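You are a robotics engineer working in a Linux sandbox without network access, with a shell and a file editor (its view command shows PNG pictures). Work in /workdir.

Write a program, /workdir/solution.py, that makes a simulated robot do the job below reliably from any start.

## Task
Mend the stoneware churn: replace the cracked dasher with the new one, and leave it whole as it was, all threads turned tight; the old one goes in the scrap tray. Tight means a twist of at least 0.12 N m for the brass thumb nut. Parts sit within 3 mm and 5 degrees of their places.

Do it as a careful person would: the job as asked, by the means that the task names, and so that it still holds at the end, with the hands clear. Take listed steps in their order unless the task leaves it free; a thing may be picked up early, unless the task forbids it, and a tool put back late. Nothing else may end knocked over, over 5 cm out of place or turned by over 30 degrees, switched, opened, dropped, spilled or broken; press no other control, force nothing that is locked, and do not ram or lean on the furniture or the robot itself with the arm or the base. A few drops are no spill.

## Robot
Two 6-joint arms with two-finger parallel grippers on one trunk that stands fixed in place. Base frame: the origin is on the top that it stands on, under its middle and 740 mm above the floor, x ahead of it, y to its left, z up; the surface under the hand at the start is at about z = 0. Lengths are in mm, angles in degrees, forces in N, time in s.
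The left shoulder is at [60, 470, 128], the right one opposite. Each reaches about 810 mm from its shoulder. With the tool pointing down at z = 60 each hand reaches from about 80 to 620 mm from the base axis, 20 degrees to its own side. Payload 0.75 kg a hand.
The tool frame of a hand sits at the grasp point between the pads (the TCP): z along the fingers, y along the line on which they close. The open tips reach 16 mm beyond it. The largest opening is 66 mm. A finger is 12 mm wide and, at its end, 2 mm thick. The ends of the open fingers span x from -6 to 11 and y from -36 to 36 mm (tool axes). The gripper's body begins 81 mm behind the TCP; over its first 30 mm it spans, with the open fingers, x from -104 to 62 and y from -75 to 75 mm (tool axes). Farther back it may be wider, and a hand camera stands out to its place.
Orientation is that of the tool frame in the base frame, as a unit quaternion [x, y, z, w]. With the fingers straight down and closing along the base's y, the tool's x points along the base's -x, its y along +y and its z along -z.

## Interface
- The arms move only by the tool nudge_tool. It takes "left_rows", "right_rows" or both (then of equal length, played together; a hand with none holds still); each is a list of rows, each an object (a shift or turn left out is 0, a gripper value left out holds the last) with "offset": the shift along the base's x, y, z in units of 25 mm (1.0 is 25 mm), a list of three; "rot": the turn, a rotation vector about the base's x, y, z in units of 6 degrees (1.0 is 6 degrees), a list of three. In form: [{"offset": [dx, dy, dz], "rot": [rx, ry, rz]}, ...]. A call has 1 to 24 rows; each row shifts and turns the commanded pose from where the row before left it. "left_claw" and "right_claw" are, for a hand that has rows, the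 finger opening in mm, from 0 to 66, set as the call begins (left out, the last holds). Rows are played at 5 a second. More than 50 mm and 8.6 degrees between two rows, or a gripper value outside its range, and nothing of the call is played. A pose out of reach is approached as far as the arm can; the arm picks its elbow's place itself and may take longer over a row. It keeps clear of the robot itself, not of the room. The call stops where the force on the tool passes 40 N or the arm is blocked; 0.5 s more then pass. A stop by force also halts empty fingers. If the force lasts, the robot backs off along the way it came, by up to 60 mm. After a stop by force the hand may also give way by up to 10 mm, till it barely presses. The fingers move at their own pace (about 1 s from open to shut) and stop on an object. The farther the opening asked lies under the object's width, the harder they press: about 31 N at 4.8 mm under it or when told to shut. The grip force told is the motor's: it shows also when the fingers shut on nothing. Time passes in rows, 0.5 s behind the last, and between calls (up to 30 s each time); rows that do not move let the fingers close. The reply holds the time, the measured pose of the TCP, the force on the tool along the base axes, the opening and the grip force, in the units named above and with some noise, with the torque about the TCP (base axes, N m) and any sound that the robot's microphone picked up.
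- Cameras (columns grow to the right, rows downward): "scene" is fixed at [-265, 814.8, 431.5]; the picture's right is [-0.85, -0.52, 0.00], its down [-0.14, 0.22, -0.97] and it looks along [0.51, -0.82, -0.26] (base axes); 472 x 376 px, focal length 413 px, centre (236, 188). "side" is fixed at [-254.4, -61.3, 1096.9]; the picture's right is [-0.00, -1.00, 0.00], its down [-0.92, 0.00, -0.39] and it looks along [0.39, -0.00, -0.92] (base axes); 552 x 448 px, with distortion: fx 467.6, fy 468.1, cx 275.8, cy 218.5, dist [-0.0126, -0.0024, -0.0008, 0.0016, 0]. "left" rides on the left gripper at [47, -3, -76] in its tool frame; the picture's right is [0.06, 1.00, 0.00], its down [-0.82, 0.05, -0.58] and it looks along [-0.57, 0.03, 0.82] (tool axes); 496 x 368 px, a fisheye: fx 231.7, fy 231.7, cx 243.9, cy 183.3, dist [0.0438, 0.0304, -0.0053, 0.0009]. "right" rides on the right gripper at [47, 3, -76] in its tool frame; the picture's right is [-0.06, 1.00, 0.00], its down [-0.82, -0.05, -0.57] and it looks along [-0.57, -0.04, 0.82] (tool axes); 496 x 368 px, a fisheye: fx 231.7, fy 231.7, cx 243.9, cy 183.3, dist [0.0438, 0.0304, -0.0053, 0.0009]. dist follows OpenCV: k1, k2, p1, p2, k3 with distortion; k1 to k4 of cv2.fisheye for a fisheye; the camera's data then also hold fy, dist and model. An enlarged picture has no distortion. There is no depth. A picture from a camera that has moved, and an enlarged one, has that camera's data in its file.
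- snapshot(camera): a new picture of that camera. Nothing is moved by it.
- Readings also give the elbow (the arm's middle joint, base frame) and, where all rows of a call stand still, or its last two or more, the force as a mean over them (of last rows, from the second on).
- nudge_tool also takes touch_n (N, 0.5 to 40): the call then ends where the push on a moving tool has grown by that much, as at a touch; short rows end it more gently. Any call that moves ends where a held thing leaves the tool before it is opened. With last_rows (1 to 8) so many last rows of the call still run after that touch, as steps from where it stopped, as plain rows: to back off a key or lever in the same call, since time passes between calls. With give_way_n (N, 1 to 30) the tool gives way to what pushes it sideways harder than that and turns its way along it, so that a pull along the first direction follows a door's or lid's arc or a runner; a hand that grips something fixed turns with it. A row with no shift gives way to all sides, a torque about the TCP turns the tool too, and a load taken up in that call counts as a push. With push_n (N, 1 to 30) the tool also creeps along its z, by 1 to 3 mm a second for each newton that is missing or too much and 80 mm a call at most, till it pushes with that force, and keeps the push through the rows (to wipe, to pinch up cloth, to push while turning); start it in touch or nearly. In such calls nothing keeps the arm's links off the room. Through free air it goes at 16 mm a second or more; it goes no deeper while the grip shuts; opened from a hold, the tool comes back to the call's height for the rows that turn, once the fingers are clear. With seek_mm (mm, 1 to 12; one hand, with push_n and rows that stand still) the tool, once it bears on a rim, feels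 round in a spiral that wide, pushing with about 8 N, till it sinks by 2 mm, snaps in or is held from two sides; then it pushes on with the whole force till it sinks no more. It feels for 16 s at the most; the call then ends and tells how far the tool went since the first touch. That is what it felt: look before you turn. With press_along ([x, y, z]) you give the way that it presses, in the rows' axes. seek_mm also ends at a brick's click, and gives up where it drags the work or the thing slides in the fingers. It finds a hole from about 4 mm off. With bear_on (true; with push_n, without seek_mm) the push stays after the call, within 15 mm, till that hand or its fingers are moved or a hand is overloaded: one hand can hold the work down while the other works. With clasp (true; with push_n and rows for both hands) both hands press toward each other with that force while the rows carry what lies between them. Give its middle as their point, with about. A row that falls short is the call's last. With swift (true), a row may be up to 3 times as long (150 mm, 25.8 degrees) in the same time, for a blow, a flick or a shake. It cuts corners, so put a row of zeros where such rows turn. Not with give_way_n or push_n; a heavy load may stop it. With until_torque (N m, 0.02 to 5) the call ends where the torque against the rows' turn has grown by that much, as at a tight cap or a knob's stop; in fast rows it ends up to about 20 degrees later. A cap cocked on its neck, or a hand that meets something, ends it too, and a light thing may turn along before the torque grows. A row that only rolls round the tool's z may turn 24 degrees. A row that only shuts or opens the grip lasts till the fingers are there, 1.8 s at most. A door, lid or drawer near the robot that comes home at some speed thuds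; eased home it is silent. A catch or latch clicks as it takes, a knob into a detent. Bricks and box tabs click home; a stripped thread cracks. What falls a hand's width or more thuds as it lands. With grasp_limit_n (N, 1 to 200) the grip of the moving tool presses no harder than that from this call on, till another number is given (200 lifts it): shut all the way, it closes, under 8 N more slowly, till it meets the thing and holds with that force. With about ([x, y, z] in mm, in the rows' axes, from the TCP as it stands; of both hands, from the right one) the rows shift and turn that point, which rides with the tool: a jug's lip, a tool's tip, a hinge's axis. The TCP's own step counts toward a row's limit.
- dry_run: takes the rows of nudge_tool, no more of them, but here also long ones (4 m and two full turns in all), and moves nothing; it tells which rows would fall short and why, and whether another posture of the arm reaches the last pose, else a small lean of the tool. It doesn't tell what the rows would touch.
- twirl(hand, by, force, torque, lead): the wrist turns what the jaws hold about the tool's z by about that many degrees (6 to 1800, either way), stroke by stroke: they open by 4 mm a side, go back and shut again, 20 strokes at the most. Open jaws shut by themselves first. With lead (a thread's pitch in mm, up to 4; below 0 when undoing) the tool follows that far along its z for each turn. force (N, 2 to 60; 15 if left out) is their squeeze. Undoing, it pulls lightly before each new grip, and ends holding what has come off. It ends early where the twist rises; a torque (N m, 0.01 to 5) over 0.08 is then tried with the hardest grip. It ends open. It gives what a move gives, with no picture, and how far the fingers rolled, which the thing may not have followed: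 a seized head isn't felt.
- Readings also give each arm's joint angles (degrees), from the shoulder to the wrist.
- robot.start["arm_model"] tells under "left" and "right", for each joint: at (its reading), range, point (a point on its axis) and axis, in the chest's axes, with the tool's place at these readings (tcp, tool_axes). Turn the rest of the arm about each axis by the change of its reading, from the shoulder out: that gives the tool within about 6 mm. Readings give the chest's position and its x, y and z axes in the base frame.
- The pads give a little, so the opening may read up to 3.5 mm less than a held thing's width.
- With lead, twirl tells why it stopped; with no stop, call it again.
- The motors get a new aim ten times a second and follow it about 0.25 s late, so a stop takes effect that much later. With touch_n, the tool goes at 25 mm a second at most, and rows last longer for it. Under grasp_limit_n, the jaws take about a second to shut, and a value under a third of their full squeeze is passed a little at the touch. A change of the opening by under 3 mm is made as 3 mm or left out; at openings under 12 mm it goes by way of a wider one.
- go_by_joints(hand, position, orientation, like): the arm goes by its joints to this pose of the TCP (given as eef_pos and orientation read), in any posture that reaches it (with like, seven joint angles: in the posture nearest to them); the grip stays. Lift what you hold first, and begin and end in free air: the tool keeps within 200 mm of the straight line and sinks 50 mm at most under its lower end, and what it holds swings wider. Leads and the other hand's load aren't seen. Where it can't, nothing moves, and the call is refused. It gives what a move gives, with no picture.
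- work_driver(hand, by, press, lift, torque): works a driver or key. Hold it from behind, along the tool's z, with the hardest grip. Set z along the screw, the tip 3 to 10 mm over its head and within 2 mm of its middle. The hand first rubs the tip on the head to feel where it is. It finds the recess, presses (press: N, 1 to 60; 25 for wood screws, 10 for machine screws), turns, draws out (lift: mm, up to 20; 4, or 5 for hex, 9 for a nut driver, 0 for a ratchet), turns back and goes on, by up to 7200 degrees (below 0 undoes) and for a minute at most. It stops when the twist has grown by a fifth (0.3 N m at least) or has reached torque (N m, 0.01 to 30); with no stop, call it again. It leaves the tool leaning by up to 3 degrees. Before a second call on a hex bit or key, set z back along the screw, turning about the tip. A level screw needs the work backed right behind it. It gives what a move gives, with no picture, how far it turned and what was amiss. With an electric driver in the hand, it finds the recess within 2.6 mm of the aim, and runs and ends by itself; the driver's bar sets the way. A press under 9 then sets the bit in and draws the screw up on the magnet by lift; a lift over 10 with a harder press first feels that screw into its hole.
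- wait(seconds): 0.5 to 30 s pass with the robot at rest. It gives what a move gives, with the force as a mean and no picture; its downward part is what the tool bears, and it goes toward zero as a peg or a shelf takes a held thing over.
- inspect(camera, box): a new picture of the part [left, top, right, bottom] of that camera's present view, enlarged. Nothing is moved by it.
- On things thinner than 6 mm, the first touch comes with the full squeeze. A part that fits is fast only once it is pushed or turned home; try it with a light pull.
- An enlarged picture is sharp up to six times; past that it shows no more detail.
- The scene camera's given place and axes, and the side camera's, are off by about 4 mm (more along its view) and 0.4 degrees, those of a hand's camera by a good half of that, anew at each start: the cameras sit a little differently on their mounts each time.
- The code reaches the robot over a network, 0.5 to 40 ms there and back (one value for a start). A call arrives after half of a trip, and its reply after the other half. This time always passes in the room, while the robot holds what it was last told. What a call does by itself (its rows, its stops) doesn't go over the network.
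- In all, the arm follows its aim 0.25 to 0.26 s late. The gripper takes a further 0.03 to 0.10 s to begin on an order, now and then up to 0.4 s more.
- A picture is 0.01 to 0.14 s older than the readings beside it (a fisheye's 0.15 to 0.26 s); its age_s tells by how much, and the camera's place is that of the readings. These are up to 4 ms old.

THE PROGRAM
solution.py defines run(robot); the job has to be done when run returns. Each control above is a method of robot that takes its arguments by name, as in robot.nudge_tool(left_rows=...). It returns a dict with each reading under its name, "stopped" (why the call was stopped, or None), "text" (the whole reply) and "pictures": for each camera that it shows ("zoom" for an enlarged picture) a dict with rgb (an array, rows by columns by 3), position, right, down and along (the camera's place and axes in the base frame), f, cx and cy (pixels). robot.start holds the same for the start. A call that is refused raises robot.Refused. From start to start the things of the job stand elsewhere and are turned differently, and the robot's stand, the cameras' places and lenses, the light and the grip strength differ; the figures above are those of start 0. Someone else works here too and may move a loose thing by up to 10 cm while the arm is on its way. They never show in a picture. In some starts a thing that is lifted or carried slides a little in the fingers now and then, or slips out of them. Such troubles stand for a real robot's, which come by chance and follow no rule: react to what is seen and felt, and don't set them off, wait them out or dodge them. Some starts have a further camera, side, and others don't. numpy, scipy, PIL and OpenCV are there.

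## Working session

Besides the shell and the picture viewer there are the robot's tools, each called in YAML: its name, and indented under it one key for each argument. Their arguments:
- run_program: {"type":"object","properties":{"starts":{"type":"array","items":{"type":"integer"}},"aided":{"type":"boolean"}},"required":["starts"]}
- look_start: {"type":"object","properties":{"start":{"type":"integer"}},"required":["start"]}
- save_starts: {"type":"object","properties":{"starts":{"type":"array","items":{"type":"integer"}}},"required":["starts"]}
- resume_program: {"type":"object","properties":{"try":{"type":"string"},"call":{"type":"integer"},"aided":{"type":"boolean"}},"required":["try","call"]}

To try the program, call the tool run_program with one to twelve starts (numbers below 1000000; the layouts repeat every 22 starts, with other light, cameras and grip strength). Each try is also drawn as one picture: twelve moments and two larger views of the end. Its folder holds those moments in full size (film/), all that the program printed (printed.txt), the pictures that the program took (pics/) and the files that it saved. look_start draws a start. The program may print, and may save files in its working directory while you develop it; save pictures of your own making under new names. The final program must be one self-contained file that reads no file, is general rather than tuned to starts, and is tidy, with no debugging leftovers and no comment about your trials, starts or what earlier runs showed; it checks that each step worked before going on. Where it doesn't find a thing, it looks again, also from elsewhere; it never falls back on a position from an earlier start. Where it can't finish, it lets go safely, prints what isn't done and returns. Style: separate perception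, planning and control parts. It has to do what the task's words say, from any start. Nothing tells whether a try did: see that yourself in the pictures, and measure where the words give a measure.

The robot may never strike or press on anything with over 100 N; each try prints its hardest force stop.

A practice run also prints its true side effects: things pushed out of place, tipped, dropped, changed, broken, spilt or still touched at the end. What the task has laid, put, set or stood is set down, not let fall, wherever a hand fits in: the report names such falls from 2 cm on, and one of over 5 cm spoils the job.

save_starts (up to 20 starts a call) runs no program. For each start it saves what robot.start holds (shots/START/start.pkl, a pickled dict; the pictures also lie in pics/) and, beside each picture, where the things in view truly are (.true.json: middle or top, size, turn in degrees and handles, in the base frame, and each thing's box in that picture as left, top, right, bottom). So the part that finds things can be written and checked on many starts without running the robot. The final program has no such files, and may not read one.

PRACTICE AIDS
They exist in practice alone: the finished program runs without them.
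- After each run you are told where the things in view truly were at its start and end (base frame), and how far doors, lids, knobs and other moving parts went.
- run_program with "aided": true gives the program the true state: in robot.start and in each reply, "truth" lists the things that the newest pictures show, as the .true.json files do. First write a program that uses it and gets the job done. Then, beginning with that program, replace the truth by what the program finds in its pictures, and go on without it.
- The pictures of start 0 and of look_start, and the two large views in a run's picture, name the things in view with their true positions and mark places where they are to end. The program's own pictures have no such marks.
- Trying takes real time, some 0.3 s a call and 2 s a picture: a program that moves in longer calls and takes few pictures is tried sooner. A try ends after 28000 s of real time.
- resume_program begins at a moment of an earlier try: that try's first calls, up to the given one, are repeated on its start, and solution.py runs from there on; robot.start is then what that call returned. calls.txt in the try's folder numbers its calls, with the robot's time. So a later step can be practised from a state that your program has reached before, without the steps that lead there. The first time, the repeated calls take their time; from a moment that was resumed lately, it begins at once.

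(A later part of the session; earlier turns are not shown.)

```bash
cd /workdir/dev; cat src/50_plan.py src/60_control.py
```

```text
# ============================================================================
# Planning
# ============================================================================

FLIP = np.diag([1.0, -1.0, -1.0])


def hand_axes(heading, lean=0.0):
    """The axes of a tool with its camera towards the heading, leaning its back that way by the given angle."""
    return turn((0, 0, heading)) @ turn((0, lean, 0)) @ FLIP


def polar(link, T):
    """A tool pose as seen from the shoulder: bearing, radius, height, the roll and two leans."""
    span = T[:3, 3] - link.shoulder
    swing = bearing(span)
    angles = Rotation.from_matrix(turn((0, 0, -swing - 180)) @ T[:3, :3] @ FLIP).as_euler("ZYX", degrees=True)
    return np.r_[swing, norm(span[:2]), T[2, 3], angles]


def from_polar(link, p):
    axes = turn((0, 0, p[0] + 180)) @ Rotation.from_euler("ZYX", p[3:], degrees=True).as_matrix() @ FLIP
    return frame(np.r_[link.shoulder[:2] + ring(p[1], 1, p[0])[0], p[2]], axes)


def between(A, B, share):
    return frame(A[:3, 3] + share * (B[:3, 3] - A[:3, 3]), turn(share * turn_of(B[:3, :3] @ A[:3, :3].T)) @ A[:3, :3])


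def line(A, B, step=25.0, swing=6.0):
    count = int(max(norm(B[:3, 3] - A[:3, 3]) / step, norm(turn_of(B[:3, :3] @ A[:3, :3].T)) / swing)) + 1
    return [between(A, B, (k + 1) / count) for k in range(count)]


def arc(link, A, B, step=30.0, swing=7.0):
    """Poses from A to B that swing round the shoulder and keep the wrist within its range."""
    a, b = polar(link, A), polar(link, B)
    d = b - a
    length = norm([np.radians(d[0]) * max(a[1], b[1]), d[1], d[2]])
    count = int(max(length / step, (abs(d[0] + d[3]) + norm(d[4:])) / swing)) + 1
    return [from_polar(link, a + d * (k + 1) / count) for k in range(count)]


def backed(T, distance):
    """A tool pose drawn back along the fingers."""
    return T @ frame((0, 0, -distance))


def hand_points(opening):
    """Points on the body of the hand, and on its fingers."""
    palm = [(x, y, z) for x in np.linspace(-104, 66, 8) for y in np.linspace(-75, 75, 7) for z in (-78, -160)
            if abs(y) < 60 or -60 < x < 45]
    wrist = np.vstack([at_height(ring(45, 8), z) for z in (-200, -245)])
    depths = np.arange(-44, 17, 5)
    blades = [(x * np.interp(z, (-45, 16), (24, 6)), side * (opening / 2 + np.interp(z, (-45, -20, 16), (45, 18, 3))), z)
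              for x, side, z in product((-1, 1), (-1, 1), depths)]
    return np.vstack([palm, wrist, [(70, -20, -66), (70, 20, -66)]]), np.array(blades)


class Planner:
    """Chooses hands, grasps, places, viewpoints and routes."""
    LEANS = (0, 10, 20, 30)
    CLEAR = 20.0   # of everything, on the way across

    def __init__(self, scene):
        self.scene, self.links = scene, scene.world.links

    def inward(self, hand, T):
        """The heading from a place to the shoulder."""
        return bearing(self.links[hand].shoulder - T[:3, 3])

    def nearest_hand(self, T):
        return min(HANDS, key=lambda hand: norm((self.links[hand].shoulder - T[:3, 3])[:2]))

    def station(self, hand, swing=5.0, radius=270.0, lean=0.0, height=330.0):
        """A pose above all things, swung towards the middle by an angle."""
        link = self.links[hand]
        return from_polar(link, [-swing * np.sign(link.shoulder[1]), radius, height, 0, lean, 0])

    def overlook(self, hand, T, shift=0.0):
        """A pose above all things, from which the surroundings of a place show clear of the fingers."""
        link = self.links[hand]
        swing, distance = polar(link, T)[:2]
        radius = np.clip(distance - 30, 220, 430)
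        lean = np.clip((distance - radius - 30) / 8, -10, 25)
        return from_polar(link, [swing + np.degrees(shift / radius), radius, 310, 0, lean, 0])

    def obstacles(self, without=()):
        scene = self.scene
        return sum((KINDS[name].shape.placed(scene.pose(name)) for name in scene.names()
                    if scene.carrier(name) not in HANDS and not {name, scene.carrier(name)} & set(without)), ROBOT.solids)

    def clearance(self, hand, poses, opening):
        """How near the hand, with what it holds, comes to anything at these poses."""
        points, held = np.vstack(hand_points(opening)), self.scene.held(hand)
        if held:
            points = np.vstack([points, apply(self.scene.riding[held][1], KINDS[held].shape.edges[::3, :3])])
        solids = self.obstacles()
        return min(depth_outside(apply(T, points), solids).min() for T in poses)

    def judge(self, hand, name, place, support):
        """A function that tells how awkward a tool pose is for taking or leaving a part at a place."""
        kind, link = KINDS[name], self.links[hand]
        body, blades = hand_points(kind.opening)
        things, others = self.obstacles([name]), self.obstacles([name, support])
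        lift = max(ROD_TOP + 14 - place[2, 3], 0) if support == "churn" else 50

        def room(points, solids):
            return depth_outside(points, solids).min()

        def cost(T):
            strain = max(link.strain(T), link.strain(raised(T, lift)))
            if strain == np.inf:
                return strain
            back, tips = apply(T, body), apply(T, blades)
            free = min(room(back, things), room(tips, others), back[:, 2].min())
            close = min(room(tips, things), tips[:, 2].min())
            return strain + 10 / free + (close < 0.5) if free > 6 and close > -2.5 else np.inf
        return cost

    def grasps(self, hand, name, place, support, lean):
        """The workable grasps of a part at a place, leaning so far from its axis, each with its cost, the best first."""
        tilt, towards = tilt_of(place), bearing(place[:3, 2])
        if tilt > 10:
            options = [(0.3, hand_axes(towards, tilt - lean)), (0, hand_axes(towards + 180, lean - tilt))]
        elif name == "crank":
            options = [(extra, hand_axes(yaw_of(place) + turned, lean)) for extra, turned in ((0, 180), (0.6, 160), (0.6, 200), (1.2, 0))]
        else:
            options = [(0, hand_axes(self.inward(hand, place) + turned, lean)) for turned in range(-120, 121, 20)]
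        cost = self.judge(hand, name, place, support)
        poses = [(extra, KINDS[name].grasp(place, axes)) for extra, axes in options]
        return ranked((cost(T) + extra + lean / 15, T) for extra, T in poses)

    def placings(self, hand, name, offset, place, support):
        """The workable tool poses that bring a held part to a place, each with its cost, the best first.

        In the tray, a dasher has most room with its blades towards the corners.
        On the churn, a part that is put on as it was saves turning the crank afterwards.
        """
        extras = {yaw: abs(wrap(yaw - 45, 90)) / 90 * (support == "tray") for yaw in range(0, 360, 15)}
        if support == "churn":
            extras = {"lid": {0: 0}, "crank": {0: 0, 180: 0.8},
                      "new dasher": {yaw: 0.7 * bool(yaw % 180) for yaw in extras}}.get(name, extras)
        cost = self.judge(hand, name, place, support)
        poses = [(extra, place @ upright(yaw=yaw) @ inv(offset)) for yaw, extra in extras.items()]
        return ranked((cost(T) + extra, T) for extra, T in poses)

    def transfer(self, name, source, target, hands=HANDS):
        """The best way to carry a part between two places, each a pose and a support: cost, hand and grasp."""
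        options = []
        for hand in hands:
            for lean in self.LEANS:
                if min(options, default=[np.inf], key=first)[0] < lean / 15:
                    break
                for cost, T in self.grasps(hand, name, *source, lean)[:None if name in ("lid", "crank") else 1]:
                    options += [(cost + more, hand, T) for more, _ in
                                self.placings(hand, name, inv(T) @ source[0], *target)[:1]]
        return min(options, default=None, key=first)

    def free_spots(self, name, margin):
        """Places on the bare table with room for a part, and that room."""
        room = np.minimum(self.scene.room, self.scene.free_room([name]))[::4, ::4] - KINDS[name].radius
        return GRID[::4, ::4][room > margin], room[room > margin]

    def parking(self, name, hand):
        """Where to keep a part for a while: handy, but out of the way. Room is left for larger parts to come."""
        taken = []
        larger = [other for other in ("lid", "crank") if name in ("nut", "crank") and self.scene.carrier(other) == "churn"]
        for part in [other for other in larger if other != name] + [name]:
            spots, room = self.free_spots(part, 10)
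            for spot, radius in taken:
                room = np.minimum(room, norm(spots - spot) - radius - KINDS[part].radius)
            own, other = (norm(spots - self.links[h].shoulder[:2]) for h in sorted(HANDS, key=lambda h: h != hand))
            costs = (np.abs(own - 300) + np.maximum(680 - other, 0) + 0.5 * np.maximum(150 - spots[:, 0], 0)
                     + 4 * np.maximum(65 - room, 0) + 0.4 * norm(spots - self.scene.pose("churn")[:2, 3]))
            for k in costs.argsort()[:60]:
                place = upright(*spots[k], 0, self.inward(hand, upright(*spots[k])) + 180)
                if room[k] > 10 and any(cost < 1.2 for cost, _ in self.grasps(hand, part, place, None, 0)):
                    taken.append((spots[k], KINDS[part].radius))
                    break
            else:
                raise Trouble(f"there is no room on the table for the {part}")
        return place

    def delivery(self, name, target):
        """The best way to bring a part, wherever it is, to a place: cost, hand and grasp; or None."""
        hand = self.scene.carrier(name)
        if hand not in HANDS:
            return self.transfer(name, (self.scene.pose(name), hand), target)
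        return next(((cost, hand, None) for cost, _ in self.placings(hand, name, self.scene.riding[name][1], *target)), None)

    def relay(self, name, target):
        """A place on the table from which a part can go on to its target: cost, hand, grasp and that place; or None."""
        spots, room = self.free_spots(name, 12)
        farther = np.max([norm(spots - link.shoulder[:2]) for link in self.links.values()], 0)
        options = []
        for k in (farther + 3 * np.maximum(35 - room, 0) + np.maximum(160 - norm(spots), 0)).argsort()[:12]:
            stop = (upright(*spots[k]), None)
            there, on = self.delivery(name, stop), self.transfer(name, stop, target, [self.nearest_hand(target[0])])
            if there and on:
                options.append((there[0] + on[0] + 15 / room[k], *there[1:], stop))
        return min(options, default=None, key=first)

    def next_leg(self, name, target):
        """The hand, the grasp and the place for the next leg of a part's way."""
        way = self.delivery(name, target)
        if way is None or way[0] > 2.5:
            relay = self.relay(name, target)
            if relay and (way is None or relay[0] + 0.5 < way[0]):
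                return relay[1:]
        if way is None:
            raise Trouble(f"no hand can bring the {name} to its place")
        return way[1], way[2], target

    def viewpoint(self, sight, name, base):
        """Near a pose of the hand, the one from which a thing shows best."""
        hand, options = sight.hand, []
        for roll, back, side, up in product((0, -45, 45, -90, 90), (0, 50, 110), (0, -170, 170), (0, 40)):
            T = base @ upright(yaw=roll)
            ahead = unit(T[:3, 0] * (1, 1, 0))
            shift = back * ahead + side * np.cross(UP, ahead) + up * UP
            options.append((norm(shift) / 700 + abs(roll) / 600, frame(shift) @ T))
        best = (0, base)
        for cost, T in ranked(options):
            if cost - 0.75 >= best[0]:
                break
            if self.links[hand].strain(T) < np.inf and self.clearance(hand, [T], sight.opening) > self.CLEAR / 2:
                seen = self.scene.showing(sight._replace(reading=self.scene.world.reading_at(hand, T)), name)[1]
                best = min(best, (cost - min(seen, 0.75) + 0.3 * (seen < 0.45), T), key=first)
        return best[1]

    def route(self, hand, start, goal, opening):
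        """Poses from start to goal that keep clear of everything, as low and short as can be."""
        link = self.links[hand]

        def lifted(T, height, radius):
            p = polar(link, T)
            p[1:3] = min(p[1], radius), max(p[2], height)
            while p[1] > 250 and link.stretch(from_polar(link, p)) > 0.97:
                p[1] -= 10
            return from_polar(link, p)

        ends = min(self.CLEAR, self.clearance(hand, [start, goal], opening) - 3)
        reach = max(0.98, link.stretch(start), link.stretch(goal)) + 0.003
        top, best = max(start[2, 3], goal[2, 3]), (-np.inf, None)
        for rise, radius in product((None, 0, 20, 45, 80, 130, 200, 280), (999, 330, 250)):
            stops = [start, goal] if rise is None else [start, lifted(start, top + rise, radius), lifted(goal, top + rise, radius), goal]
            legs = [arc(link, A, B) for A, B in pairs(stops)]
            poses = [T for leg, (A, B) in zip(legs, pairs(stops)) if norm(log6(inv(A) @ B)) > 1 for T in leg] or [goal]
            if max(map(link.stretch, poses)) > reach:
                continue
            middle = len(legs) // 2
            across = self.clearance(hand, [stops[middle]] + legs[middle], opening)
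            room = self.clearance(hand, poses, opening)
            if room >= ends and across >= self.CLEAR:
                return poses
            best = max(best, (min(room, ends) + 0.01 * across, poses), key=first)
        if best[0] < min(3, ends - 3):
            raise Trouble("there is no clear way for the hand")
        return best[1]


def first(option):
    return option[0]


def ranked(options):
    return sorted((option for option in options if option[0] < np.inf), key=first)
# ============================================================================
# Control: one arm
# ============================================================================

def rounded(T):
    """The robot keeps its orders to a tenth of a millimetre."""
    return frame(T[:3, 3].round(1), T[:3, :3])


class Arm:
    """One arm, moved in true poses. Its joints are soft and stick, so the orders have to lead the readings."""
    MOST_LEAD = np.array([np.inf, np.inf, np.inf, 0.9, 0.9, np.inf])   # so that the wrist gives way sideways

    def __init__(self, robot, scene, planner, hand):
        self.robot, self.scene, self.planner, self.hand = robot, scene, planner, hand
        self.world, self.link = scene.world, scene.world.links[hand]
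        self.note(robot.start)
        self.order, self.order_known, self.shut = self.reading, False, False
        self.lens = View(robot.start["pictures"][hand])
        fit = self.lens.fit(fingers(self.opening), inv(self.lens.pose) @ self.reading, covariance([3] * 3, [0.25] * 3))
        self.world.enter_arm(hand, inv(fit.pose))

    def note(self, reply):
        self.reply, self.opening = reply, reply[self.hand + "_opening"]
        self.force, self.torque = reply[self.hand + "_force"], reply[self.hand + "_wrist_torque"]
        axes = Rotation.from_quat(reply[self.hand + "_orientation"]).as_matrix()
        self.reading = self.scene.readings[self.hand] = frame(reply[self.hand + "_eef_pos"], axes)

    @property
    def pose(self):
        return self.world.tool(self.hand, self.reading)

    @property
    def at_ease(self):
        """The order that leaves every joint where it is, in the middle of its slack."""
        return self.link.bent(self.reading, self.link.slack(self.reading)[0])

    def play(self, orders, claw=None, **options):
        """Go through some orders, one for each row. Tells whether they ran to their end."""
        if claw is not None:
            options[self.hand + "_claw"], self.shut = float(claw), claw == 0
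        for start in range(0, len(orders), 24):
            path = [rounded(T) for T in [self.order] + orders[start:start + 24]]
            rows = [{"offset": ((B[:3, 3] - A[:3, 3]) / 25).tolist(), "rot": (turn_of(B[:3, :3] @ A[:3, :3].T) / 6).tolist()}
                    for A, B in pairs(path)]
            self.note(self.robot.nudge_tool(**{self.hand + "_rows": rows}, **options))
            if self.reply["stopped"] or "out of reach" in self.reply["text"]:
                self.order, self.order_known = self.reading, False
                return False
            self.order = path[-1]
        return True

    def reset_order(self):
        """Rows only shift the order; at the start and after a stop it has to be set outright."""
        if self.order_known:
            return
        order = rounded(self.at_ease)
        try:
            self.note(self.robot.go_by_joints(
                hand=self.hand, position=order[:3, 3].tolist(), like=list(self.reply[self.hand + "_joint angles"]),
                orientation=Rotation.from_matrix(order[:3, :3]).as_quat().tolist()))
        except self.robot.Refused:
            return
        self.order, self.order_known = order, True

    def holds(self, name):
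        return self.shut and -4.5 < self.opening - KINDS[name].width < 3

    def relax(self, claw=None):
        """Stay in place without pressing on anything, while the fingers go to an opening."""
        orders = line(self.order, self.at_ease)
        self.play(orders + orders[-1:] * (claw is not None), claw)

    def grip(self, light=False):
        orders = line(self.order, self.at_ease)
        self.play(orders + orders[-1:] * 4, 0, grasp_limit_n=12 if light else 200)

    def pause(self):
        self.play([self.order])

    def roll(self, angle, rise=0.0, step=22.0, before=0, after=0, **options):
        """Turn the last joint alone, between some still rows; seen from above, a positive angle is anticlockwise."""
        shares = [0] * before + list(np.linspace(0, 1, int(abs(angle) / step) + 2)[1:]) + [1] * after
        return self.play([raised(self.order, rise * share) @ upright(yaw=-angle * share) for share in shares], **options)

    def follow(self, poses, free=False, before=0, after=0, **options):
        """Go through some poses. Unless the way is free, the lead that the orders have built up is kept."""
        link, orders = self.link, [self.order]
        lead = wrap(link.angles(self.order) - link.angles(self.reading))
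        for A, B in pairs([self.reading] + [self.world.reading_at(self.hand, T) for T in poses]):
            change, (middle, width) = wrap(link.angles(B) - link.angles(A)), link.slack(B)
            way = np.sign(change) * (np.abs(change) > 0.2 * width)
            most = width if free else self.MOST_LEAD
            spare = np.clip(lead - middle, -most, most)
            lead = middle + spare + way * np.maximum(0.7 * width - way * spare, 0)
            orders += line(orders[-1], link.bent(B, lead), 48, 8.4)
        return self.play(orders[:1] * before + orders[1:] + orders[-1:] * after, **options)

    def move(self, goal, **options):
        return self.follow(line(self.pose, goal), **options)

    def travel(self, goal, claw=None):
        """Go to a pose by a clear route. Only an empty hand changes its opening."""
        claw = None if self.scene.held(self.hand) else claw
        self.reset_order()
        poses = self.planner.route(self.hand, self.pose, goal, max(self.opening, claw or 0))
        if not self.follow(poses, free=True, after=2, claw=claw):
            raise Trouble("the hand was stopped on its way")

    def sight(self, name=None):
        """A new picture; with a name, an enlarged one of that thing."""
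        sight = Sight(self.hand, self.reading, self.opening, self.lens)
        points = self.scene.showing(sight, name)[0] if name else []
        if len(points):
            pixels = self.lens.pixels(points)
            low, high = np.clip([pixels.min(0) - 16, pixels.max(0) + 16], 0, self.lens.size)
            if (high - low).max() < 240:
                reply = self.robot.inspect(camera=self.hand, box=np.r_[low, high].tolist())
                return sight._replace(view=View(reply["pictures"]["zoom"]))
        return sight._replace(view=View(self.robot.snapshot(camera=self.hand)["pictures"][self.hand]))


class Stroke:
    """A straight move in small steps that holds a point of the tool on its line and notices when it is held up."""

    def __init__(self, arm, way, point=(0, 0, 0)):
        self.arm, self.way, self.point = arm, way, point
        self.lag = 0.0   # how far the orders have run ahead of the tool
        self.shift = np.zeros(3)   # of the line, as found by touch
        self.friction = 9.0 if way[2] > 0 else 5.5   # the most force against the way that is read in free air

    @property
    def place(self):
        return apply(self.arm.pose, self.point)

    @property
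    def push(self):
        return -self.way @ self.arm.force - self.friction

    def sideways(self, vector):
        return vector - (vector @ self.way) * self.way

    def gap(self, goal):
        return (apply(goal, self.point) - self.place) @ self.way

    def miss(self, goal):
        return self.sideways(apply(goal, self.point) + self.shift - self.place)

    def step(self, goal, length, lean=0.7):
        """Small corrections are left to the wrist, up to some lean, since the large joints stick."""
        start, shift = self.place, limited(self.miss(goal), 6)
        lever = start - self.arm.link.wrist(self.arm.pose)
        axes = turn(np.degrees(np.cross(lever, shift) / (lever @ lever))) @ self.arm.pose[:3, :3]
        axes = turn(limited(self.sideways(turn_of(axes @ goal[:3, :3].T)), lean)) @ goal[:3, :3]
        if not self.arm.move(frame(start + shift + length * self.way, axes) @ frame(-np.array(self.point))):
            raise Trouble("the hand was stopped")
        went = (self.place - start) @ self.way
        self.lag = max(0.0, self.lag + length - went) * (length > 0)
        if went > max(2.0, 0.9 * length):
            self.lag, self.friction = 0.0, self.friction + np.clip(self.push, 0, 1)

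    def line_up(self, goal, tolerance, depth=np.inf, lean=0.7):
        """Correct what is amiss sideways and, if it is more than some depth, along the way."""
        for _ in range(4):
            if abs(self.gap(goal)) > depth:
                self.step(goal, self.gap(goal), lean)
            elif norm(self.miss(goal)) > tolerance:
                self.step(goal, 0, lean)

    def run(self, goal, pace, press=4.5, tolerance=1.5, lag=20.0):
        """Go on to a goal, slowing down near it. Tells whether it was reached before the tool pressed on something."""
        while self.gap(goal) > tolerance:
            if self.push > press + 4 * (self.lag < 1) or self.lag > lag:
                return False
            self.step(goal, min(max(0.6 * self.gap(goal), min(self.gap(goal) - 0.5, 5), 2), pace))
        return True

    def touch_down(self, goal):
        """Go on slowly, a little past a goal, till the held part rests on something."""
        self.run(frame(5 * self.way) @ goal, 3, 3, lag=self.lag + 5.5)

    def feel_round(self, goal, twist):
        """Slide to and fro across the line, ever wider, touching down lightly. Tells whether the tool then sank on."""
        self.arm.relax()
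        level, middle, easing = self.gap(goal), self.shift - self.miss(goal), True
        for k in range(60):
            spread = 1 + k / 70
            self.shift = middle + (*ring(2.4 * spread, 1, 155 * k)[0], 0)
            self.step(goal @ upright(yaw=twist * spread * np.sin(2 * k)), -1.0 if easing else 0.9, lean=2)
            if self.gap(goal) < level - 1.3:
                self.lag, self.shift = 0.0, (middle + self.shift - self.miss(goal)) / 2
                return True
            easing = self.gap(goal) < level + 0.25 if easing else self.lag > 2.2
        return False

    def work_in(self, goal, pace, twist=0.0):
        """Go on to a goal, feeling round where the held part catches."""
        for _ in range(8):
            if self.run(goal, pace, lag=pace + 0.8):
                return True
            if not self.feel_round(goal, twist):
                break
        return False
```

```bash
cd /workdir/dev; cat src/20_shapes.py src/25_parts.py
```

```text
# ============================================================================
# Perception: shapes, and fitting them to the edges in a picture
# ============================================================================

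class Shape:
    """A body as samples along its edges, and as convex solids that hide what lies behind them."""

    def __init__(self, rough=1.0):
        self.rough = rough              # by how many pixels its edges may miss its outline
        self.edges = np.zeros((0, 15))  # point, step to the next, normals and widths of the two faces, weight
        self.tubes = np.zeros((0, 6))   # point on an upright axis, radius, step to the next, side
        self.solids = []                # half-spaces: normal, offset

    def _edge(self, points, tangent, normal_a, normal_b, width_a, width_b, weight):
        columns = (points, tangent, normal_a, normal_b, [width_a, width_b, weight])
        self.edges = np.vstack([self.edges, np.hstack([np.broadcast_to(c, points.shape) for c in columns])])

    def lathe(self, profile, at=(0, 0), count=48, rungs=4, weights=None):
        """A turned body. The profile of (radius, height) runs outwards, up, inwards and down a bore."""
        profile = np.array(profile, float)
        out, middle = np.c_[ring(1, count, 180 / count), np.zeros(count)], np.r_[at, 0.0]
        steps = np.diff(profile, axis=0)
        normals = [(step[1] * out - step[0] * UP) / norm(step) for step in steps]
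        for i, weight in enumerate(weights or [1] * (len(profile) - 2)):
            if weight:
                points = middle + profile[i + 1, 0] * out + profile[i + 1, 1] * UP
                step = np.cross(UP, out) * 2 * np.pi * profile[i + 1, 0] / count
                self._edge(points, step, normals[i], normals[i + 1], *norm(steps[i:i + 2]), weight)
        for (r0, z0), (r1, z1) in zip(profile, profile[1:]):
            if z1 <= z0:
                continue
            if abs(r1 - r0) < 0.2 * (z1 - z0):
                for k in (np.arange(rungs) + 0.5) / max(rungs, 1):
                    rung = [*at, z0 + k * (z1 - z0), r0 + k * (r1 - r0), (z1 - z0) / rungs]
                    self.tubes = np.vstack([self.tubes, rung + [1], rung + [-1]])
            faces = unit(np.c_[ring(z1 - z0, 24), np.full(24, r0 - r1)])
            feet = middle + np.c_[ring(0.99 * r0, 24), np.full(24, z0)]
            self.solids.append(np.vstack([np.c_[faces, (faces * feet).sum(1)], [0, 0, 1, z1], [0, 0, -1, -z0]]))
        return self

    def prism(self, polygon, z0, z1, along=6, up=2, top=1, bottom=1):
        """An upright prism on a convex, anticlockwise polygon. With no bottom edges, the top ones always count."""
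        corners = np.c_[polygon, np.zeros(len(polygon))]
        sides = np.roll(corners, -1, 0) - corners
        lengths, normals = norm(sides), unit(np.cross(sides, UP))
        counts = zip(np.broadcast_to(along, len(corners)), np.broadcast_to(up, len(corners)))
        for i, (n, m) in enumerate(counts):
            for z, sign, weight in ((z1, 1, top), (z0, -1, bottom)):
                if weight and n:
                    points = corners[i] + spread(n) * sides[i] + z * UP
                    self._edge(points, sides[i] / n, normals[i], sign * UP, z1 - z0 if bottom else 999, lengths[i - 1], weight)
            if m:
                points = corners[i] + (z0 + spread(m) * (z1 - z0)) * UP
                self._edge(points, UP * (z1 - z0) / m, normals[i - 1], normals[i], lengths[i - 1], lengths[i], 1)
        self.solids.append(np.vstack([np.c_[normals, (normals * corners).sum(1)], [0, 0, 1, z1], [0, 0, -1, -z0]]))
        return self

    def hole(self, polygon, z, along=3):
        """The rim of a hole in a level face."""
        corners = np.c_[polygon, np.full(len(polygon), z)]
        for corner, side in zip(corners, np.roll(corners, -1, 0) - corners):
            self._edge(corner + spread(along) * side, side / along, UP, unit(np.cross(UP, side)), 6, 12, 1)
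        return self

    def wedge(self, near, far, around=(0,) * 4, lengthwise=(0,) * 4):
        """A convex body between two quadrilaterals, sampled round the near one and along its length."""
        near, far = np.array(near, float), np.array(far, float)
        middle = np.vstack([near, far]).mean(0)

        def plane(p, q, r):
            normal = unit(np.cross(q - p, r - p))
            normal *= np.sign(normal @ (p - middle))
            return np.r_[normal, normal @ p]

        sides = [plane(near[i], near[(i + 1) % 4], far[i]) for i in range(4)]
        cap = plane(*near[:3])
        for i in range(4):
            for end, face, n in ((near[(i + 1) % 4], cap, around[i]), (far[i], sides[i - 1], lengthwise[i])):
                if n:
                    self._edge(near[i] + spread(n) * (end - near[i]), (end - near[i]) / n, face[:3], sides[i][:3], 0, 0, 1)
        self.solids.append(np.array(sides + [cap, plane(*far[:3])]))
        return self

    def add(self, other, T=np.eye(4)):
        edges, tubes = other.edges.copy(), other.tubes.copy()
        edges[:, :3], tubes[:, :3] = apply(T, edges[:, :3]), apply(T, tubes[:, :3])
        for k in (3, 6, 9):
            edges[:, k:k + 3] = edges[:, k:k + 3] @ T[:3, :3].T
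        self.edges, self.tubes = np.vstack([self.edges, edges]), np.vstack([self.tubes, tubes])
        self.solids += other.placed(T)
        return self

    def placed(self, T):
        """The solids, moved to the pose T."""
        turned = [solid[:, :3] @ T[:3, :3].T for solid in self.solids]
        return [np.c_[n, solid[:, 3] + n @ T[:3, 3]] for n, solid in zip(turned, self.solids)]

    def outline(self, eye, focal):
        """All samples as seen from the eye: points, tangents and weights (0 where no edge shows)."""
        e, u = self.edges, self.tubes
        ray = eye - e[:, :3]
        a, b = (unit(ray) * e[:, 6:9]).sum(1), (unit(ray) * e[:, 9:12]).sum(1)
        crease = np.minimum(a * e[:, 12], b * e[:, 13]) * focal / norm(ray) > 3
        away = eye[:2] - u[:, :2]
        angle = np.arctan2(away[:, 1], away[:, 0]) + u[:, 5] * np.arccos(np.minimum(u[:, 3] / (norm(away) + 1e-6), 1))
        grazed = u[:, :3] + u[:, 3:4] * np.c_[np.cos(angle), np.sin(angle), np.zeros(len(u))]
        return (np.vstack([e[:, :3], grazed]), np.vstack([e[:, 3:6], u[:, 4:5] * UP]),
                np.r_[e[:, 14] * ((a * b < 0) + 0.5 * crease), norm(away) > 1.3 * u[:, 3]])


def depth_outside(points, solids):
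    """For each point, at least how far it lies outside all the solids."""
    planes, first = stacked(solids)
    return np.maximum.reduceat(planes[:, :3] @ points.T - planes[:, 3:], first).min(0)


def stacked(solids):
    return np.vstack(solids), np.cumsum([0] + [len(solid) for solid in solids[:-1]])


def spread(count):
    return ((np.arange(count) + 0.5) / count)[:, None]


def hidden(points, eye, solids, grow=0.0):
    """Which points have one of the solids between them and the eye."""
    if not solids:
        return np.zeros(len(points), bool)
    planes, first = stacked(solids)
    near = np.float32(planes[:, 3] + grow - planes[:, :3] @ eye)[:, None]
    far = np.float32(planes[:, 3:] + grow - planes[:, :3] @ points.T)
    share = far / (far - near + 1e-9)
    enter = np.maximum.reduceat(np.where(far < 0, np.where(near < 0, 2, share), 0), first)
    leave = np.minimum.reduceat(np.where(near < 0, share, 1), first)
    return (enter < leave).any(0)


class Fit(NamedTuple):
    pose: np.ndarray
    doubt: np.ndarray   # covariance of the pose
    match: float        # share of the visible outline that lies on edges
    seen: float         # share of the outline that is visible

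    @property
    def merit(self):
        """For comparing poses that hide more or less of a thing."""
        return self.match * np.sqrt(self.seen)

    @property
    def good(self):
        """Enough to confirm a thing where it is expected; the less of it shows, the better that has to match."""
        return self.match > 0.66 + 0.8 * max(0.25 - self.seen, 0) and self.seen > 0.08

    @property
    def sure(self):
        """Enough to tell a thing that was searched for."""
        return self.match > 0.71


class View:
    """A picture with its lens; its methods take points in the camera's frame."""

    def __init__(self, picture):
        self.rgb = np.asarray(picture["rgb"])
        self.size = np.array(self.rgb.shape[1::-1])
        axes = np.array([picture["right"], picture["down"], picture["along"]], float).T
        self.pose = frame(picture["position"], Rotation.from_matrix(axes).as_matrix())
        self.focal = np.array([picture["f"], picture.get("fy", picture["f"])], float)
        self.centre = np.array([picture["cx"], picture["cy"]], float) - 0.5
        self.fisheye, self.dist = picture.get("model") == "fisheye", picture.get("dist")
        self.smooth = cv2.GaussianBlur(self.rgb.astype(np.float32), (0, 0), 0.7)

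    def pixels(self, points):
        if self.fisheye:
            r = norm(points[..., :2]) + 1e-9
            angle = np.minimum(np.arctan2(r, points[..., 2]), 1.6)
            flat = points[..., :2] * (angle * np.polyval([*self.dist[::-1], 1], angle ** 2) / r)[..., None]
        else:
            flat = points[..., :2] / np.maximum(points[..., 2:], 1e-3)
            if self.dist is not None:
                flat = flat * np.polyval([*self.dist[1::-1], 1], np.minimum(norm(flat) ** 2, 2))[..., None]
        return flat * self.focal + self.centre

    def inside(self, pixels, margin=0):
        return ((pixels >= margin) & (pixels <= self.size - 1 - margin)).all(-1)

    def showing(self, shape, T):
        """The samples that the shape itself doesn't hide: points, tangents and weights."""
        eye = inv(T)[:3, 3]
        points, tangents, weights = shape.outline(eye, self.focal[0])
        keep = np.flatnonzero(weights)
        keep = keep[~hidden(points[keep], eye, shape.solids, -0.15)]
        return points[keep], tangents[keep], weights[keep]

    def visible(self, shape, T, blockers):
        """The samples that the picture shows: points, tangents and weights, and their share of the outline."""
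        points, tangents, weights = self.showing(shape, T)
        ahead = apply(T, points)
        pixels = self.pixels(ahead)
        weights = weights * np.minimum(norm(self.pixels(apply(T, points + tangents)) - pixels) / 4, 1)
        keep = np.flatnonzero(self.inside(pixels, 3) & (ahead[:, 2] > 5))
        keep = keep[~hidden(ahead[keep], np.zeros(3), blockers)]
        return points[keep], tangents[keep], weights[keep], weights[keep].sum() / (weights.sum() + 1e-9)

    def project(self, T, points, tangents):
        """Pixels of samples, and the normals of their edges in the picture."""
        pixels = self.pixels(apply(T, points))
        step = self.pixels(apply(T, points + 0.1 * tangents)) - pixels
        return pixels, unit(np.c_[-step[:, 1], step[:, 0]])

    def edges_near(self, pixels, normals, reach):
        """Offset and strength of the likeliest edge along each normal."""
        offsets = np.arange(-reach - 1, reach + 1.01, 0.5)
        lines = pixels[:, None] + offsets[None, :, None] * normals[:, None]
        across = (normals[:, ::-1] * [1, -1])[:, None]
        profile = sum(cv2.remap(self.smooth, (lines + k * across).astype(np.float32), None, cv2.INTER_LINEAR,
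                                borderMode=cv2.BORDER_REPLICATE) for k in (-1.5, 0, 1.5)) / 3
        slope, offsets = norm(profile[:, 2:] - profile[:, :-2]), offsets[1:-1]
        peak = (slope[:, 1:-1] >= slope[:, :-2]) & (slope[:, 1:-1] > slope[:, 2:])
        score = peak * np.sqrt(slope[:, 1:-1]) * np.exp(-0.5 * (offsets[1:-1] / (0.7 * reach)) ** 2)
        best, rows = score.argmax(1) + 1, np.arange(len(pixels))
        a, b, c = (slope[rows, best + k] for k in (-1, 0, 1))
        found = score.max(1) > 0
        return found * (offsets[best] + 0.25 * (a - c) / np.minimum(a - 2 * b + c, -1e-6)), found * b

    def table_colours(self):
        """The shares of red and blue, against green, in the pixels that look like the table."""
        hue, saturation, value = cv2.split(cv2.cvtColor(self.smooth / 255, cv2.COLOR_RGB2HSV))
        pixels = self.smooth[(55 < hue) & (hue < 170) & (saturation > 0.2) & (value > 0.15)]
        return pixels / pixels[:, 1:2]

    def colours(self, balance):
        """For each kind of colour, a picture that is 1 where it shows, -1 where not, and 0 where it is black."""
        hue, saturation, value = cv2.split(cv2.cvtColor(np.float32(self.smooth * balance / 255), cv2.COLOR_RGB2HSV))
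        green = (68 < hue) & (hue < 150) & (saturation > 0.25)
        masks = {"green": green, "not green": ~green, "grey": saturation <= 0.25,
                 "wood": (12 < hue) & (hue < 62) & (saturation > 0.33),
                 "red": (np.abs(wrap(hue)) < 16) & (saturation > 0.5)}
        return {name: np.float32((2 * mask - 1) * (value > 0.1)) for name, mask in masks.items()}

    def best_shift(self, pixels, normals, weights, reach):
        """The shift of a whole outline that brings most of it onto edges."""
        steps = np.linspace(-reach, reach, 2 * min(int(reach), 14) + 1)
        shifts = np.stack(np.meshgrid(steps, steps), -1).reshape(-1, 1, 2)
        sides = [cv2.remap(self.smooth, np.float32(pixels + shifts + k * normals), None, cv2.INTER_LINEAR,
                           borderMode=cv2.BORDER_REPLICATE) for k in (-1, 1)]
        scores = np.sqrt(np.minimum(norm(sides[0] - sides[1]), 80)) @ weights
        return shifts[(scores * (1 - 0.15 * norm(shifts[:, 0]) / reach)).argmax(), 0]

    def fit(self, shape, guess, doubt, blockers=()):
        """Fit a shape, starting at a guessed pose with the covariance doubt."""
        def slopes(T, points, normals):
            moved = self.pixels(np.array([apply(T @ step, points) for step in SMALL_STEPS]))
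            return ((moved - self.pixels(apply(T, points))) * normals).sum(2).T / SMALL_STEP

        T, prior = guess, np.linalg.inv(doubt)
        points, tangents, weights, seen = self.visible(shape, T, blockers)
        if weights.sum() < 6:
            return Fit(guess, doubt, 0.0, 0.0)
        pixels, normals = self.project(T, points, tangents)
        J = slopes(T, points, normals)
        reach = np.clip(2 + 2.5 * np.sqrt(((J @ doubt) * J).sum(1).mean()), 4, 42)
        offsets = normals @ self.best_shift(pixels, normals, weights, reach)
        T = T @ exp6(np.linalg.solve(J.T @ J + prior, J.T @ offsets))
        for stage, reach in enumerate(np.maximum(reach * np.array([0.3, 0.2, 0.1, 0.05, 0, 0]), [3, 3, 2, 2, 2, 2])):
            if stage % 3 == 0:
                points, tangents, weights, seen = self.visible(shape, T, blockers)
                if weights.sum() < 6:
                    return Fit(guess, doubt, 0.0, 0.0)
            pixels, normals = self.project(T, points, tangents)
            J = slopes(T, points, normals)
            offsets, strength = self.edges_near(pixels, normals, round(reach))
            targets = pixels + offsets[:, None] * normals
            for k in range(4):
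                miss = ((self.pixels(apply(T, points)) - targets) * normals).sum(1)
                tolerance = max(0.5, reach / (2 + 1.5 * k))
                trust = weights * np.clip((strength - 3) / 12, 0, 1) / (1 + (miss / tolerance) ** 2) ** 1.5
                information = (J.T * trust) @ J + prior
                T = T @ exp6(-np.linalg.solve(information, (J.T * trust) @ miss + prior @ log6(inv(guess) @ T)))
        matched = (np.abs(miss) < shape.rough) & (strength > 5)
        return Fit(T, np.linalg.inv(information), weights @ matched / weights.sum(), seen)

    def fit_in_depth(self, shape, guess, doubt, blockers):
        """Fit a shape; after a middling match also start nearer and farther, as one rim may be taken for another."""
        fit = self.fit(shape, guess, doubt, blockers)
        if fit.match > 0.85:
            return fit
        ray = unit(shape.edges[:, :3].mean(0) - inv(guess)[:3, 3])
        step = ray * min(np.sqrt(ray @ doubt[:3, :3] @ ray), 3)
        others = [self.fit(shape, guess @ frame(k * step), doubt, blockers) for k in (-4, -2, 2, 4)]
        other = max(others, key=lambda other: other.match)
        return other if other.match > fit.match + 0.04 else fit


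SMALL_STEP = 0.01
SMALL_STEPS = [exp6(SMALL_STEP * step) for step in np.eye(6)]
# ============================================================================
# Perception: what the things look like. Each has its origin on its axis, at its foot.
# ============================================================================

def fingers(opening):
    shape = Shape()
    for side in (-1, 1):
        inner, root = opening / 2, opening / 2 + 3.5
        tip = [(x, side * y, 16) for x, y in rect(-1.85, 8.2, inner, inner + 1.6)]
        knuckle = [(x, side * y, -20) for x, y in rect(-14.8, 15.2, root, root + 14.4)]
        shape.wedge(tip, knuckle, [6, 1, 6, 0], [16, 0, 16, 0])
    return shape


def finger_shadow(opening):
    """The fingers with a margin, as things that hide others."""
    shape = Shape()
    for side in (-1, 1):
        inner = opening / 2 - 1.5
        tip = [(x, side * y, 17.5) for x, y in rect(-3.5, 9.5, inner, inner + 5)]
        shape.wedge(tip, [(x, side * y, -60) for x, y in rect(-31, 25, inner, inner + 38)])
        shape.prism(rect(-25, 22, *sorted(side * (inner + np.array([22, 75])))), -75, -38, along=0, up=0)
    return shape


def crock_shape():
    """The board, the crock, and the rod in it with its stud. The board counts most, since it alone shows the turn."""
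    shape = Shape().lathe([(0, 15), (65.3, 15), (65.3, 105), (63.5, 106), (58, 106), (57, 105), (57, 25)],
                          count=60, rungs=0, weights=[0, 1, 1, 1, 1])
    shape.solids = []
    for k in range(12):
        shape.add(Shape().prism(rect(57.5, 62.5, -15.4, 15.4), 15, 104.5, along=0, up=0), upright(yaw=30 * k))
    shape.prism(rect(-90, 90, -80, 80), 0, 15.1, along=24, up=0, top=2, bottom=0)
    shape.lathe([(0, 30), (4, 30), (4, 141.6), (3, 142)], count=12, rungs=8, weights=[0, 1])
    return shape.lathe([(0, 142), (3, 142), (3, 152), (2.1, 153), (0, 153)], count=12, rungs=6, weights=[0, 1, 1])


def dasher_shaft(lower_rungs):
    """Its lower end can't be made out in the dark of the crock."""
    return (Shape().lathe([(0, 0), (10, 0), (10, 62)], rungs=lower_rungs, weights=[0])
            .lathe([(0, 62), (10, 62), (10, 99), (8, 99)], count=24, rungs=3, weights=[0, 1])
            .prism(hexagon(17), 99, 111, along=5, bottom=0).lathe([(9, 111), (4.5, 111), (4.5, 100)], count=16))


def dasher_shape():
    shape = dasher_shaft(5)
    for k in range(4):
        shape.add(Shape().prism(rect(10, 50, -2.5, 2.5), 0, 60, along=[6, 1, 6, 0], up=[0, 6, 6, 0]), upright(yaw=90 * k))
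    return shape


def lid_shape():
    return (Shape().lathe([(0, 6), (66, 6), (66, 14.9), (62.9, 17.9), (23, 17.9)], count=72, rungs=0)
            .lathe([(30, 17.9), (23, 17.9), (23, 27), (22, 28), (12, 28), (12, 0)], count=32, rungs=0, weights=[0.5, 1, 1, 1]))


def crank_shape():
    return (Shape().lathe([(0, 0), (17, 0), (17, 12), (8, 12)], count=36, rungs=3).hole(hexagon(18), 12)
            .prism(rect(14, 65.5, -6.7, 6.7), 0.8, 7.2, along=[8, 2, 8, 0], up=0)
            .lathe([(0, 8.4), (8.9, 8.4), (8.9, 40), (7.4, 42), (0, 42)], at=(56, 0), count=16, rungs=5, weights=[0.5, 1, 1]))


def nut_shape():
    """Its knurling is left out."""
    return (Shape(rough=1.5).lathe([(0, 0), (13.1, 0), (13.1, 11)], count=24, rungs=2, weights=[0.2])
            .lathe([(12.58, 0), (12.58, 12), (3.36, 12), (3.36, 0)], count=40, rungs=0, weights=[1, 0.5]))


def tray_shape():
    """Only its outside shows reliably, since it is of bright metal."""
    shape = Shape().prism(rect(-85, 85, -75, 75), 1, 35, along=14, up=0, bottom=0.3)
    shape.solids = []
    for k, (out, side) in enumerate([(85, 75), (75, 85)] * 2):
        shape.add(Shape().prism(rect(out - 3, out, -side, side), 1, 35, along=0, up=0), upright(yaw=90 * k))
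    return shape


def leaflet_shape():
    near, far = ([(x, -97, 0), (x, -1, 265), (x, 1, 265), (x, 97, 0)] for x in (-210, 210))
    return Shape().wedge(near, far, [16, 0, 16, 0], [30, 30, 0, 30]).wedge(far, near, [16, 0, 16, 0])


def robot_shape():
    """The mast, and the feet of both arms."""
    shape = Shape().lathe([(0, 0), (48, 0), (48, 70)], rungs=0)
    shape.wedge(at_height(rect(-35, 30, -28, 28), 60), at_height(rect(-230, -150, -28, 28), 600))
    for y in (-470, 470):
        shape.lathe([(0, 0), (105, 0), (105, 25)], at=(60, y), rungs=0).lathe([(0, 0), (65, 0), (65, 150)], at=(60, y), rungs=0)
        shape.prism(rect(-140, 60, y - 55, y + 55), 0, 80, along=0, up=0)
    return shape


def patch(outline, z, inner=0.0):
    """Points that fill an outline round the origin."""
    return at_height(np.vstack([outline * share for share in np.linspace(inner, 1, 4)]), z)


def border(x, y):
    """Points along a rectangle of these half sizes."""
    corners = rect(-x, x, -y, y)
    return np.vstack([a + spread(12) * (b - a) for a, b in zip(corners, np.roll(corners, -1, 0))])


@dataclass(eq=False)
class Kind:
    shape: Shape
    half: tuple           # half its length and width; a width of 0 stands for a circle
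    period: float         # the turn after which it looks about the same; 0 if round
    marks: list           # colours, and level patches of points where they show
    seat: float = 0.0     # height of its foot in the churn
    entry: float = 0.0    # height of its foot where it begins to go over what holds it there
    play: tuple = ()      # how far it may be off there: sideways, in height and in tilt
    grip: float = 0.0     # height over its foot at which the fingers work on it
    depth: float = 0.0    # how far that place lies beyond the TCP
    width: float = 0.0    # between the fingers
    opening: float = 0.0
    top: Shape = None     # what shows of it in the churn, if not all
    thin: bool = False    # whether its marks are narrower than a cell of the map

    def grasp(self, T, axes, aside=2.0):
        """The tool pose with these axes that has the part between its pads, a little aside, where they are wider."""
        return frame(apply(T, self.grip * UP), axes) @ frame((-aside, 0, -self.depth))

    @property
    def radius(self):
        return norm(self.half)

    def distance(self, T, points):
        """How far points on the table lie from the footprint."""
        local = (points - T[:2, 3]) @ T[:2, :2]
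        return norm(np.maximum(np.abs(local) - self.half, 0)) if self.half[1] else norm(local) - self.radius


ROD_TOP = 153.0
TRAY_FLOOR = 4.0


def dasher_kind():
    cross = np.vstack([ring(r, 4) for r in range(15, 50, 5)])
    marks = [("not green", at_height(points, z)) for points, z in ((cross, 10), (cross, 55), (ring(4, 4), 80), (ring(4, 4), 105))]
    return Kind(dasher_shape(), (51, 0), 90, marks + [("green", at_height(ring(62, 24), 0))],
                seat=30, entry=ROD_TOP, play=(1.2, 0.4, 0.3), grip=86, width=20, opening=42,
                top=dasher_shaft(0), thin=True)


KINDS = {
    "churn": Kind(crock_shape(), (90, 80), 180, [
        ("wood", patch(border(85, 75), 15, 0.9)), ("not green", patch(ring(60, 24), 106)),
        ("green", at_height(border(100, 90), 0))], grip=145),
    "tray": Kind(tray_shape(), (85, 75), 180, [
        ("grey", patch(border(72, 62), 4)), ("not green", patch(border(80, 70), 35, 0.9)),
        ("green", at_height(border(95, 85), 0))]),
    "leaflet": Kind(leaflet_shape(), (210, 97), 180, [
        *[("not green", patch(border(203, 92 - 0.36 * z), z, 0.7)) for z in (0, 100, 200)],
        ("green", at_height(border(222, 109), 0))]),
    "new dasher": dasher_kind(),
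    "old dasher": dasher_kind(),
    "lid": Kind(lid_shape(), (66, 0), 0, [("wood", patch(ring(60, 24), 18)), ("green", at_height(ring(76, 24), 0))],
                seat=100, entry=141, play=(1.5, 0.7, 0.5), grip=24, depth=12.5, width=46, opening=64),
    "crank": Kind(crank_shape(), (66, 0), 360, [
        ("red", patch(ring(14, 12), 12, 0.8)), ("red", at_height(np.c_[np.arange(20, 46, 3), np.zeros(9)], 7)),
        ("green", at_height(border(52, 26) + (25, 0), 0))],
        seat=129, entry=141, play=(1.2, 1, 3), grip=7, depth=13, width=34, opening=50),
    "nut": Kind(nut_shape(), (14, 0), 0, [("wood", patch(ring(9, 8), 12, 0.5)), ("green", at_height(ring(24, 16), 0))],
                seat=142, entry=ROD_TOP, play=(1.2, 1.5, 1), grip=7, depth=13, width=26, opening=40),
}
ROBOT = robot_shape()
```

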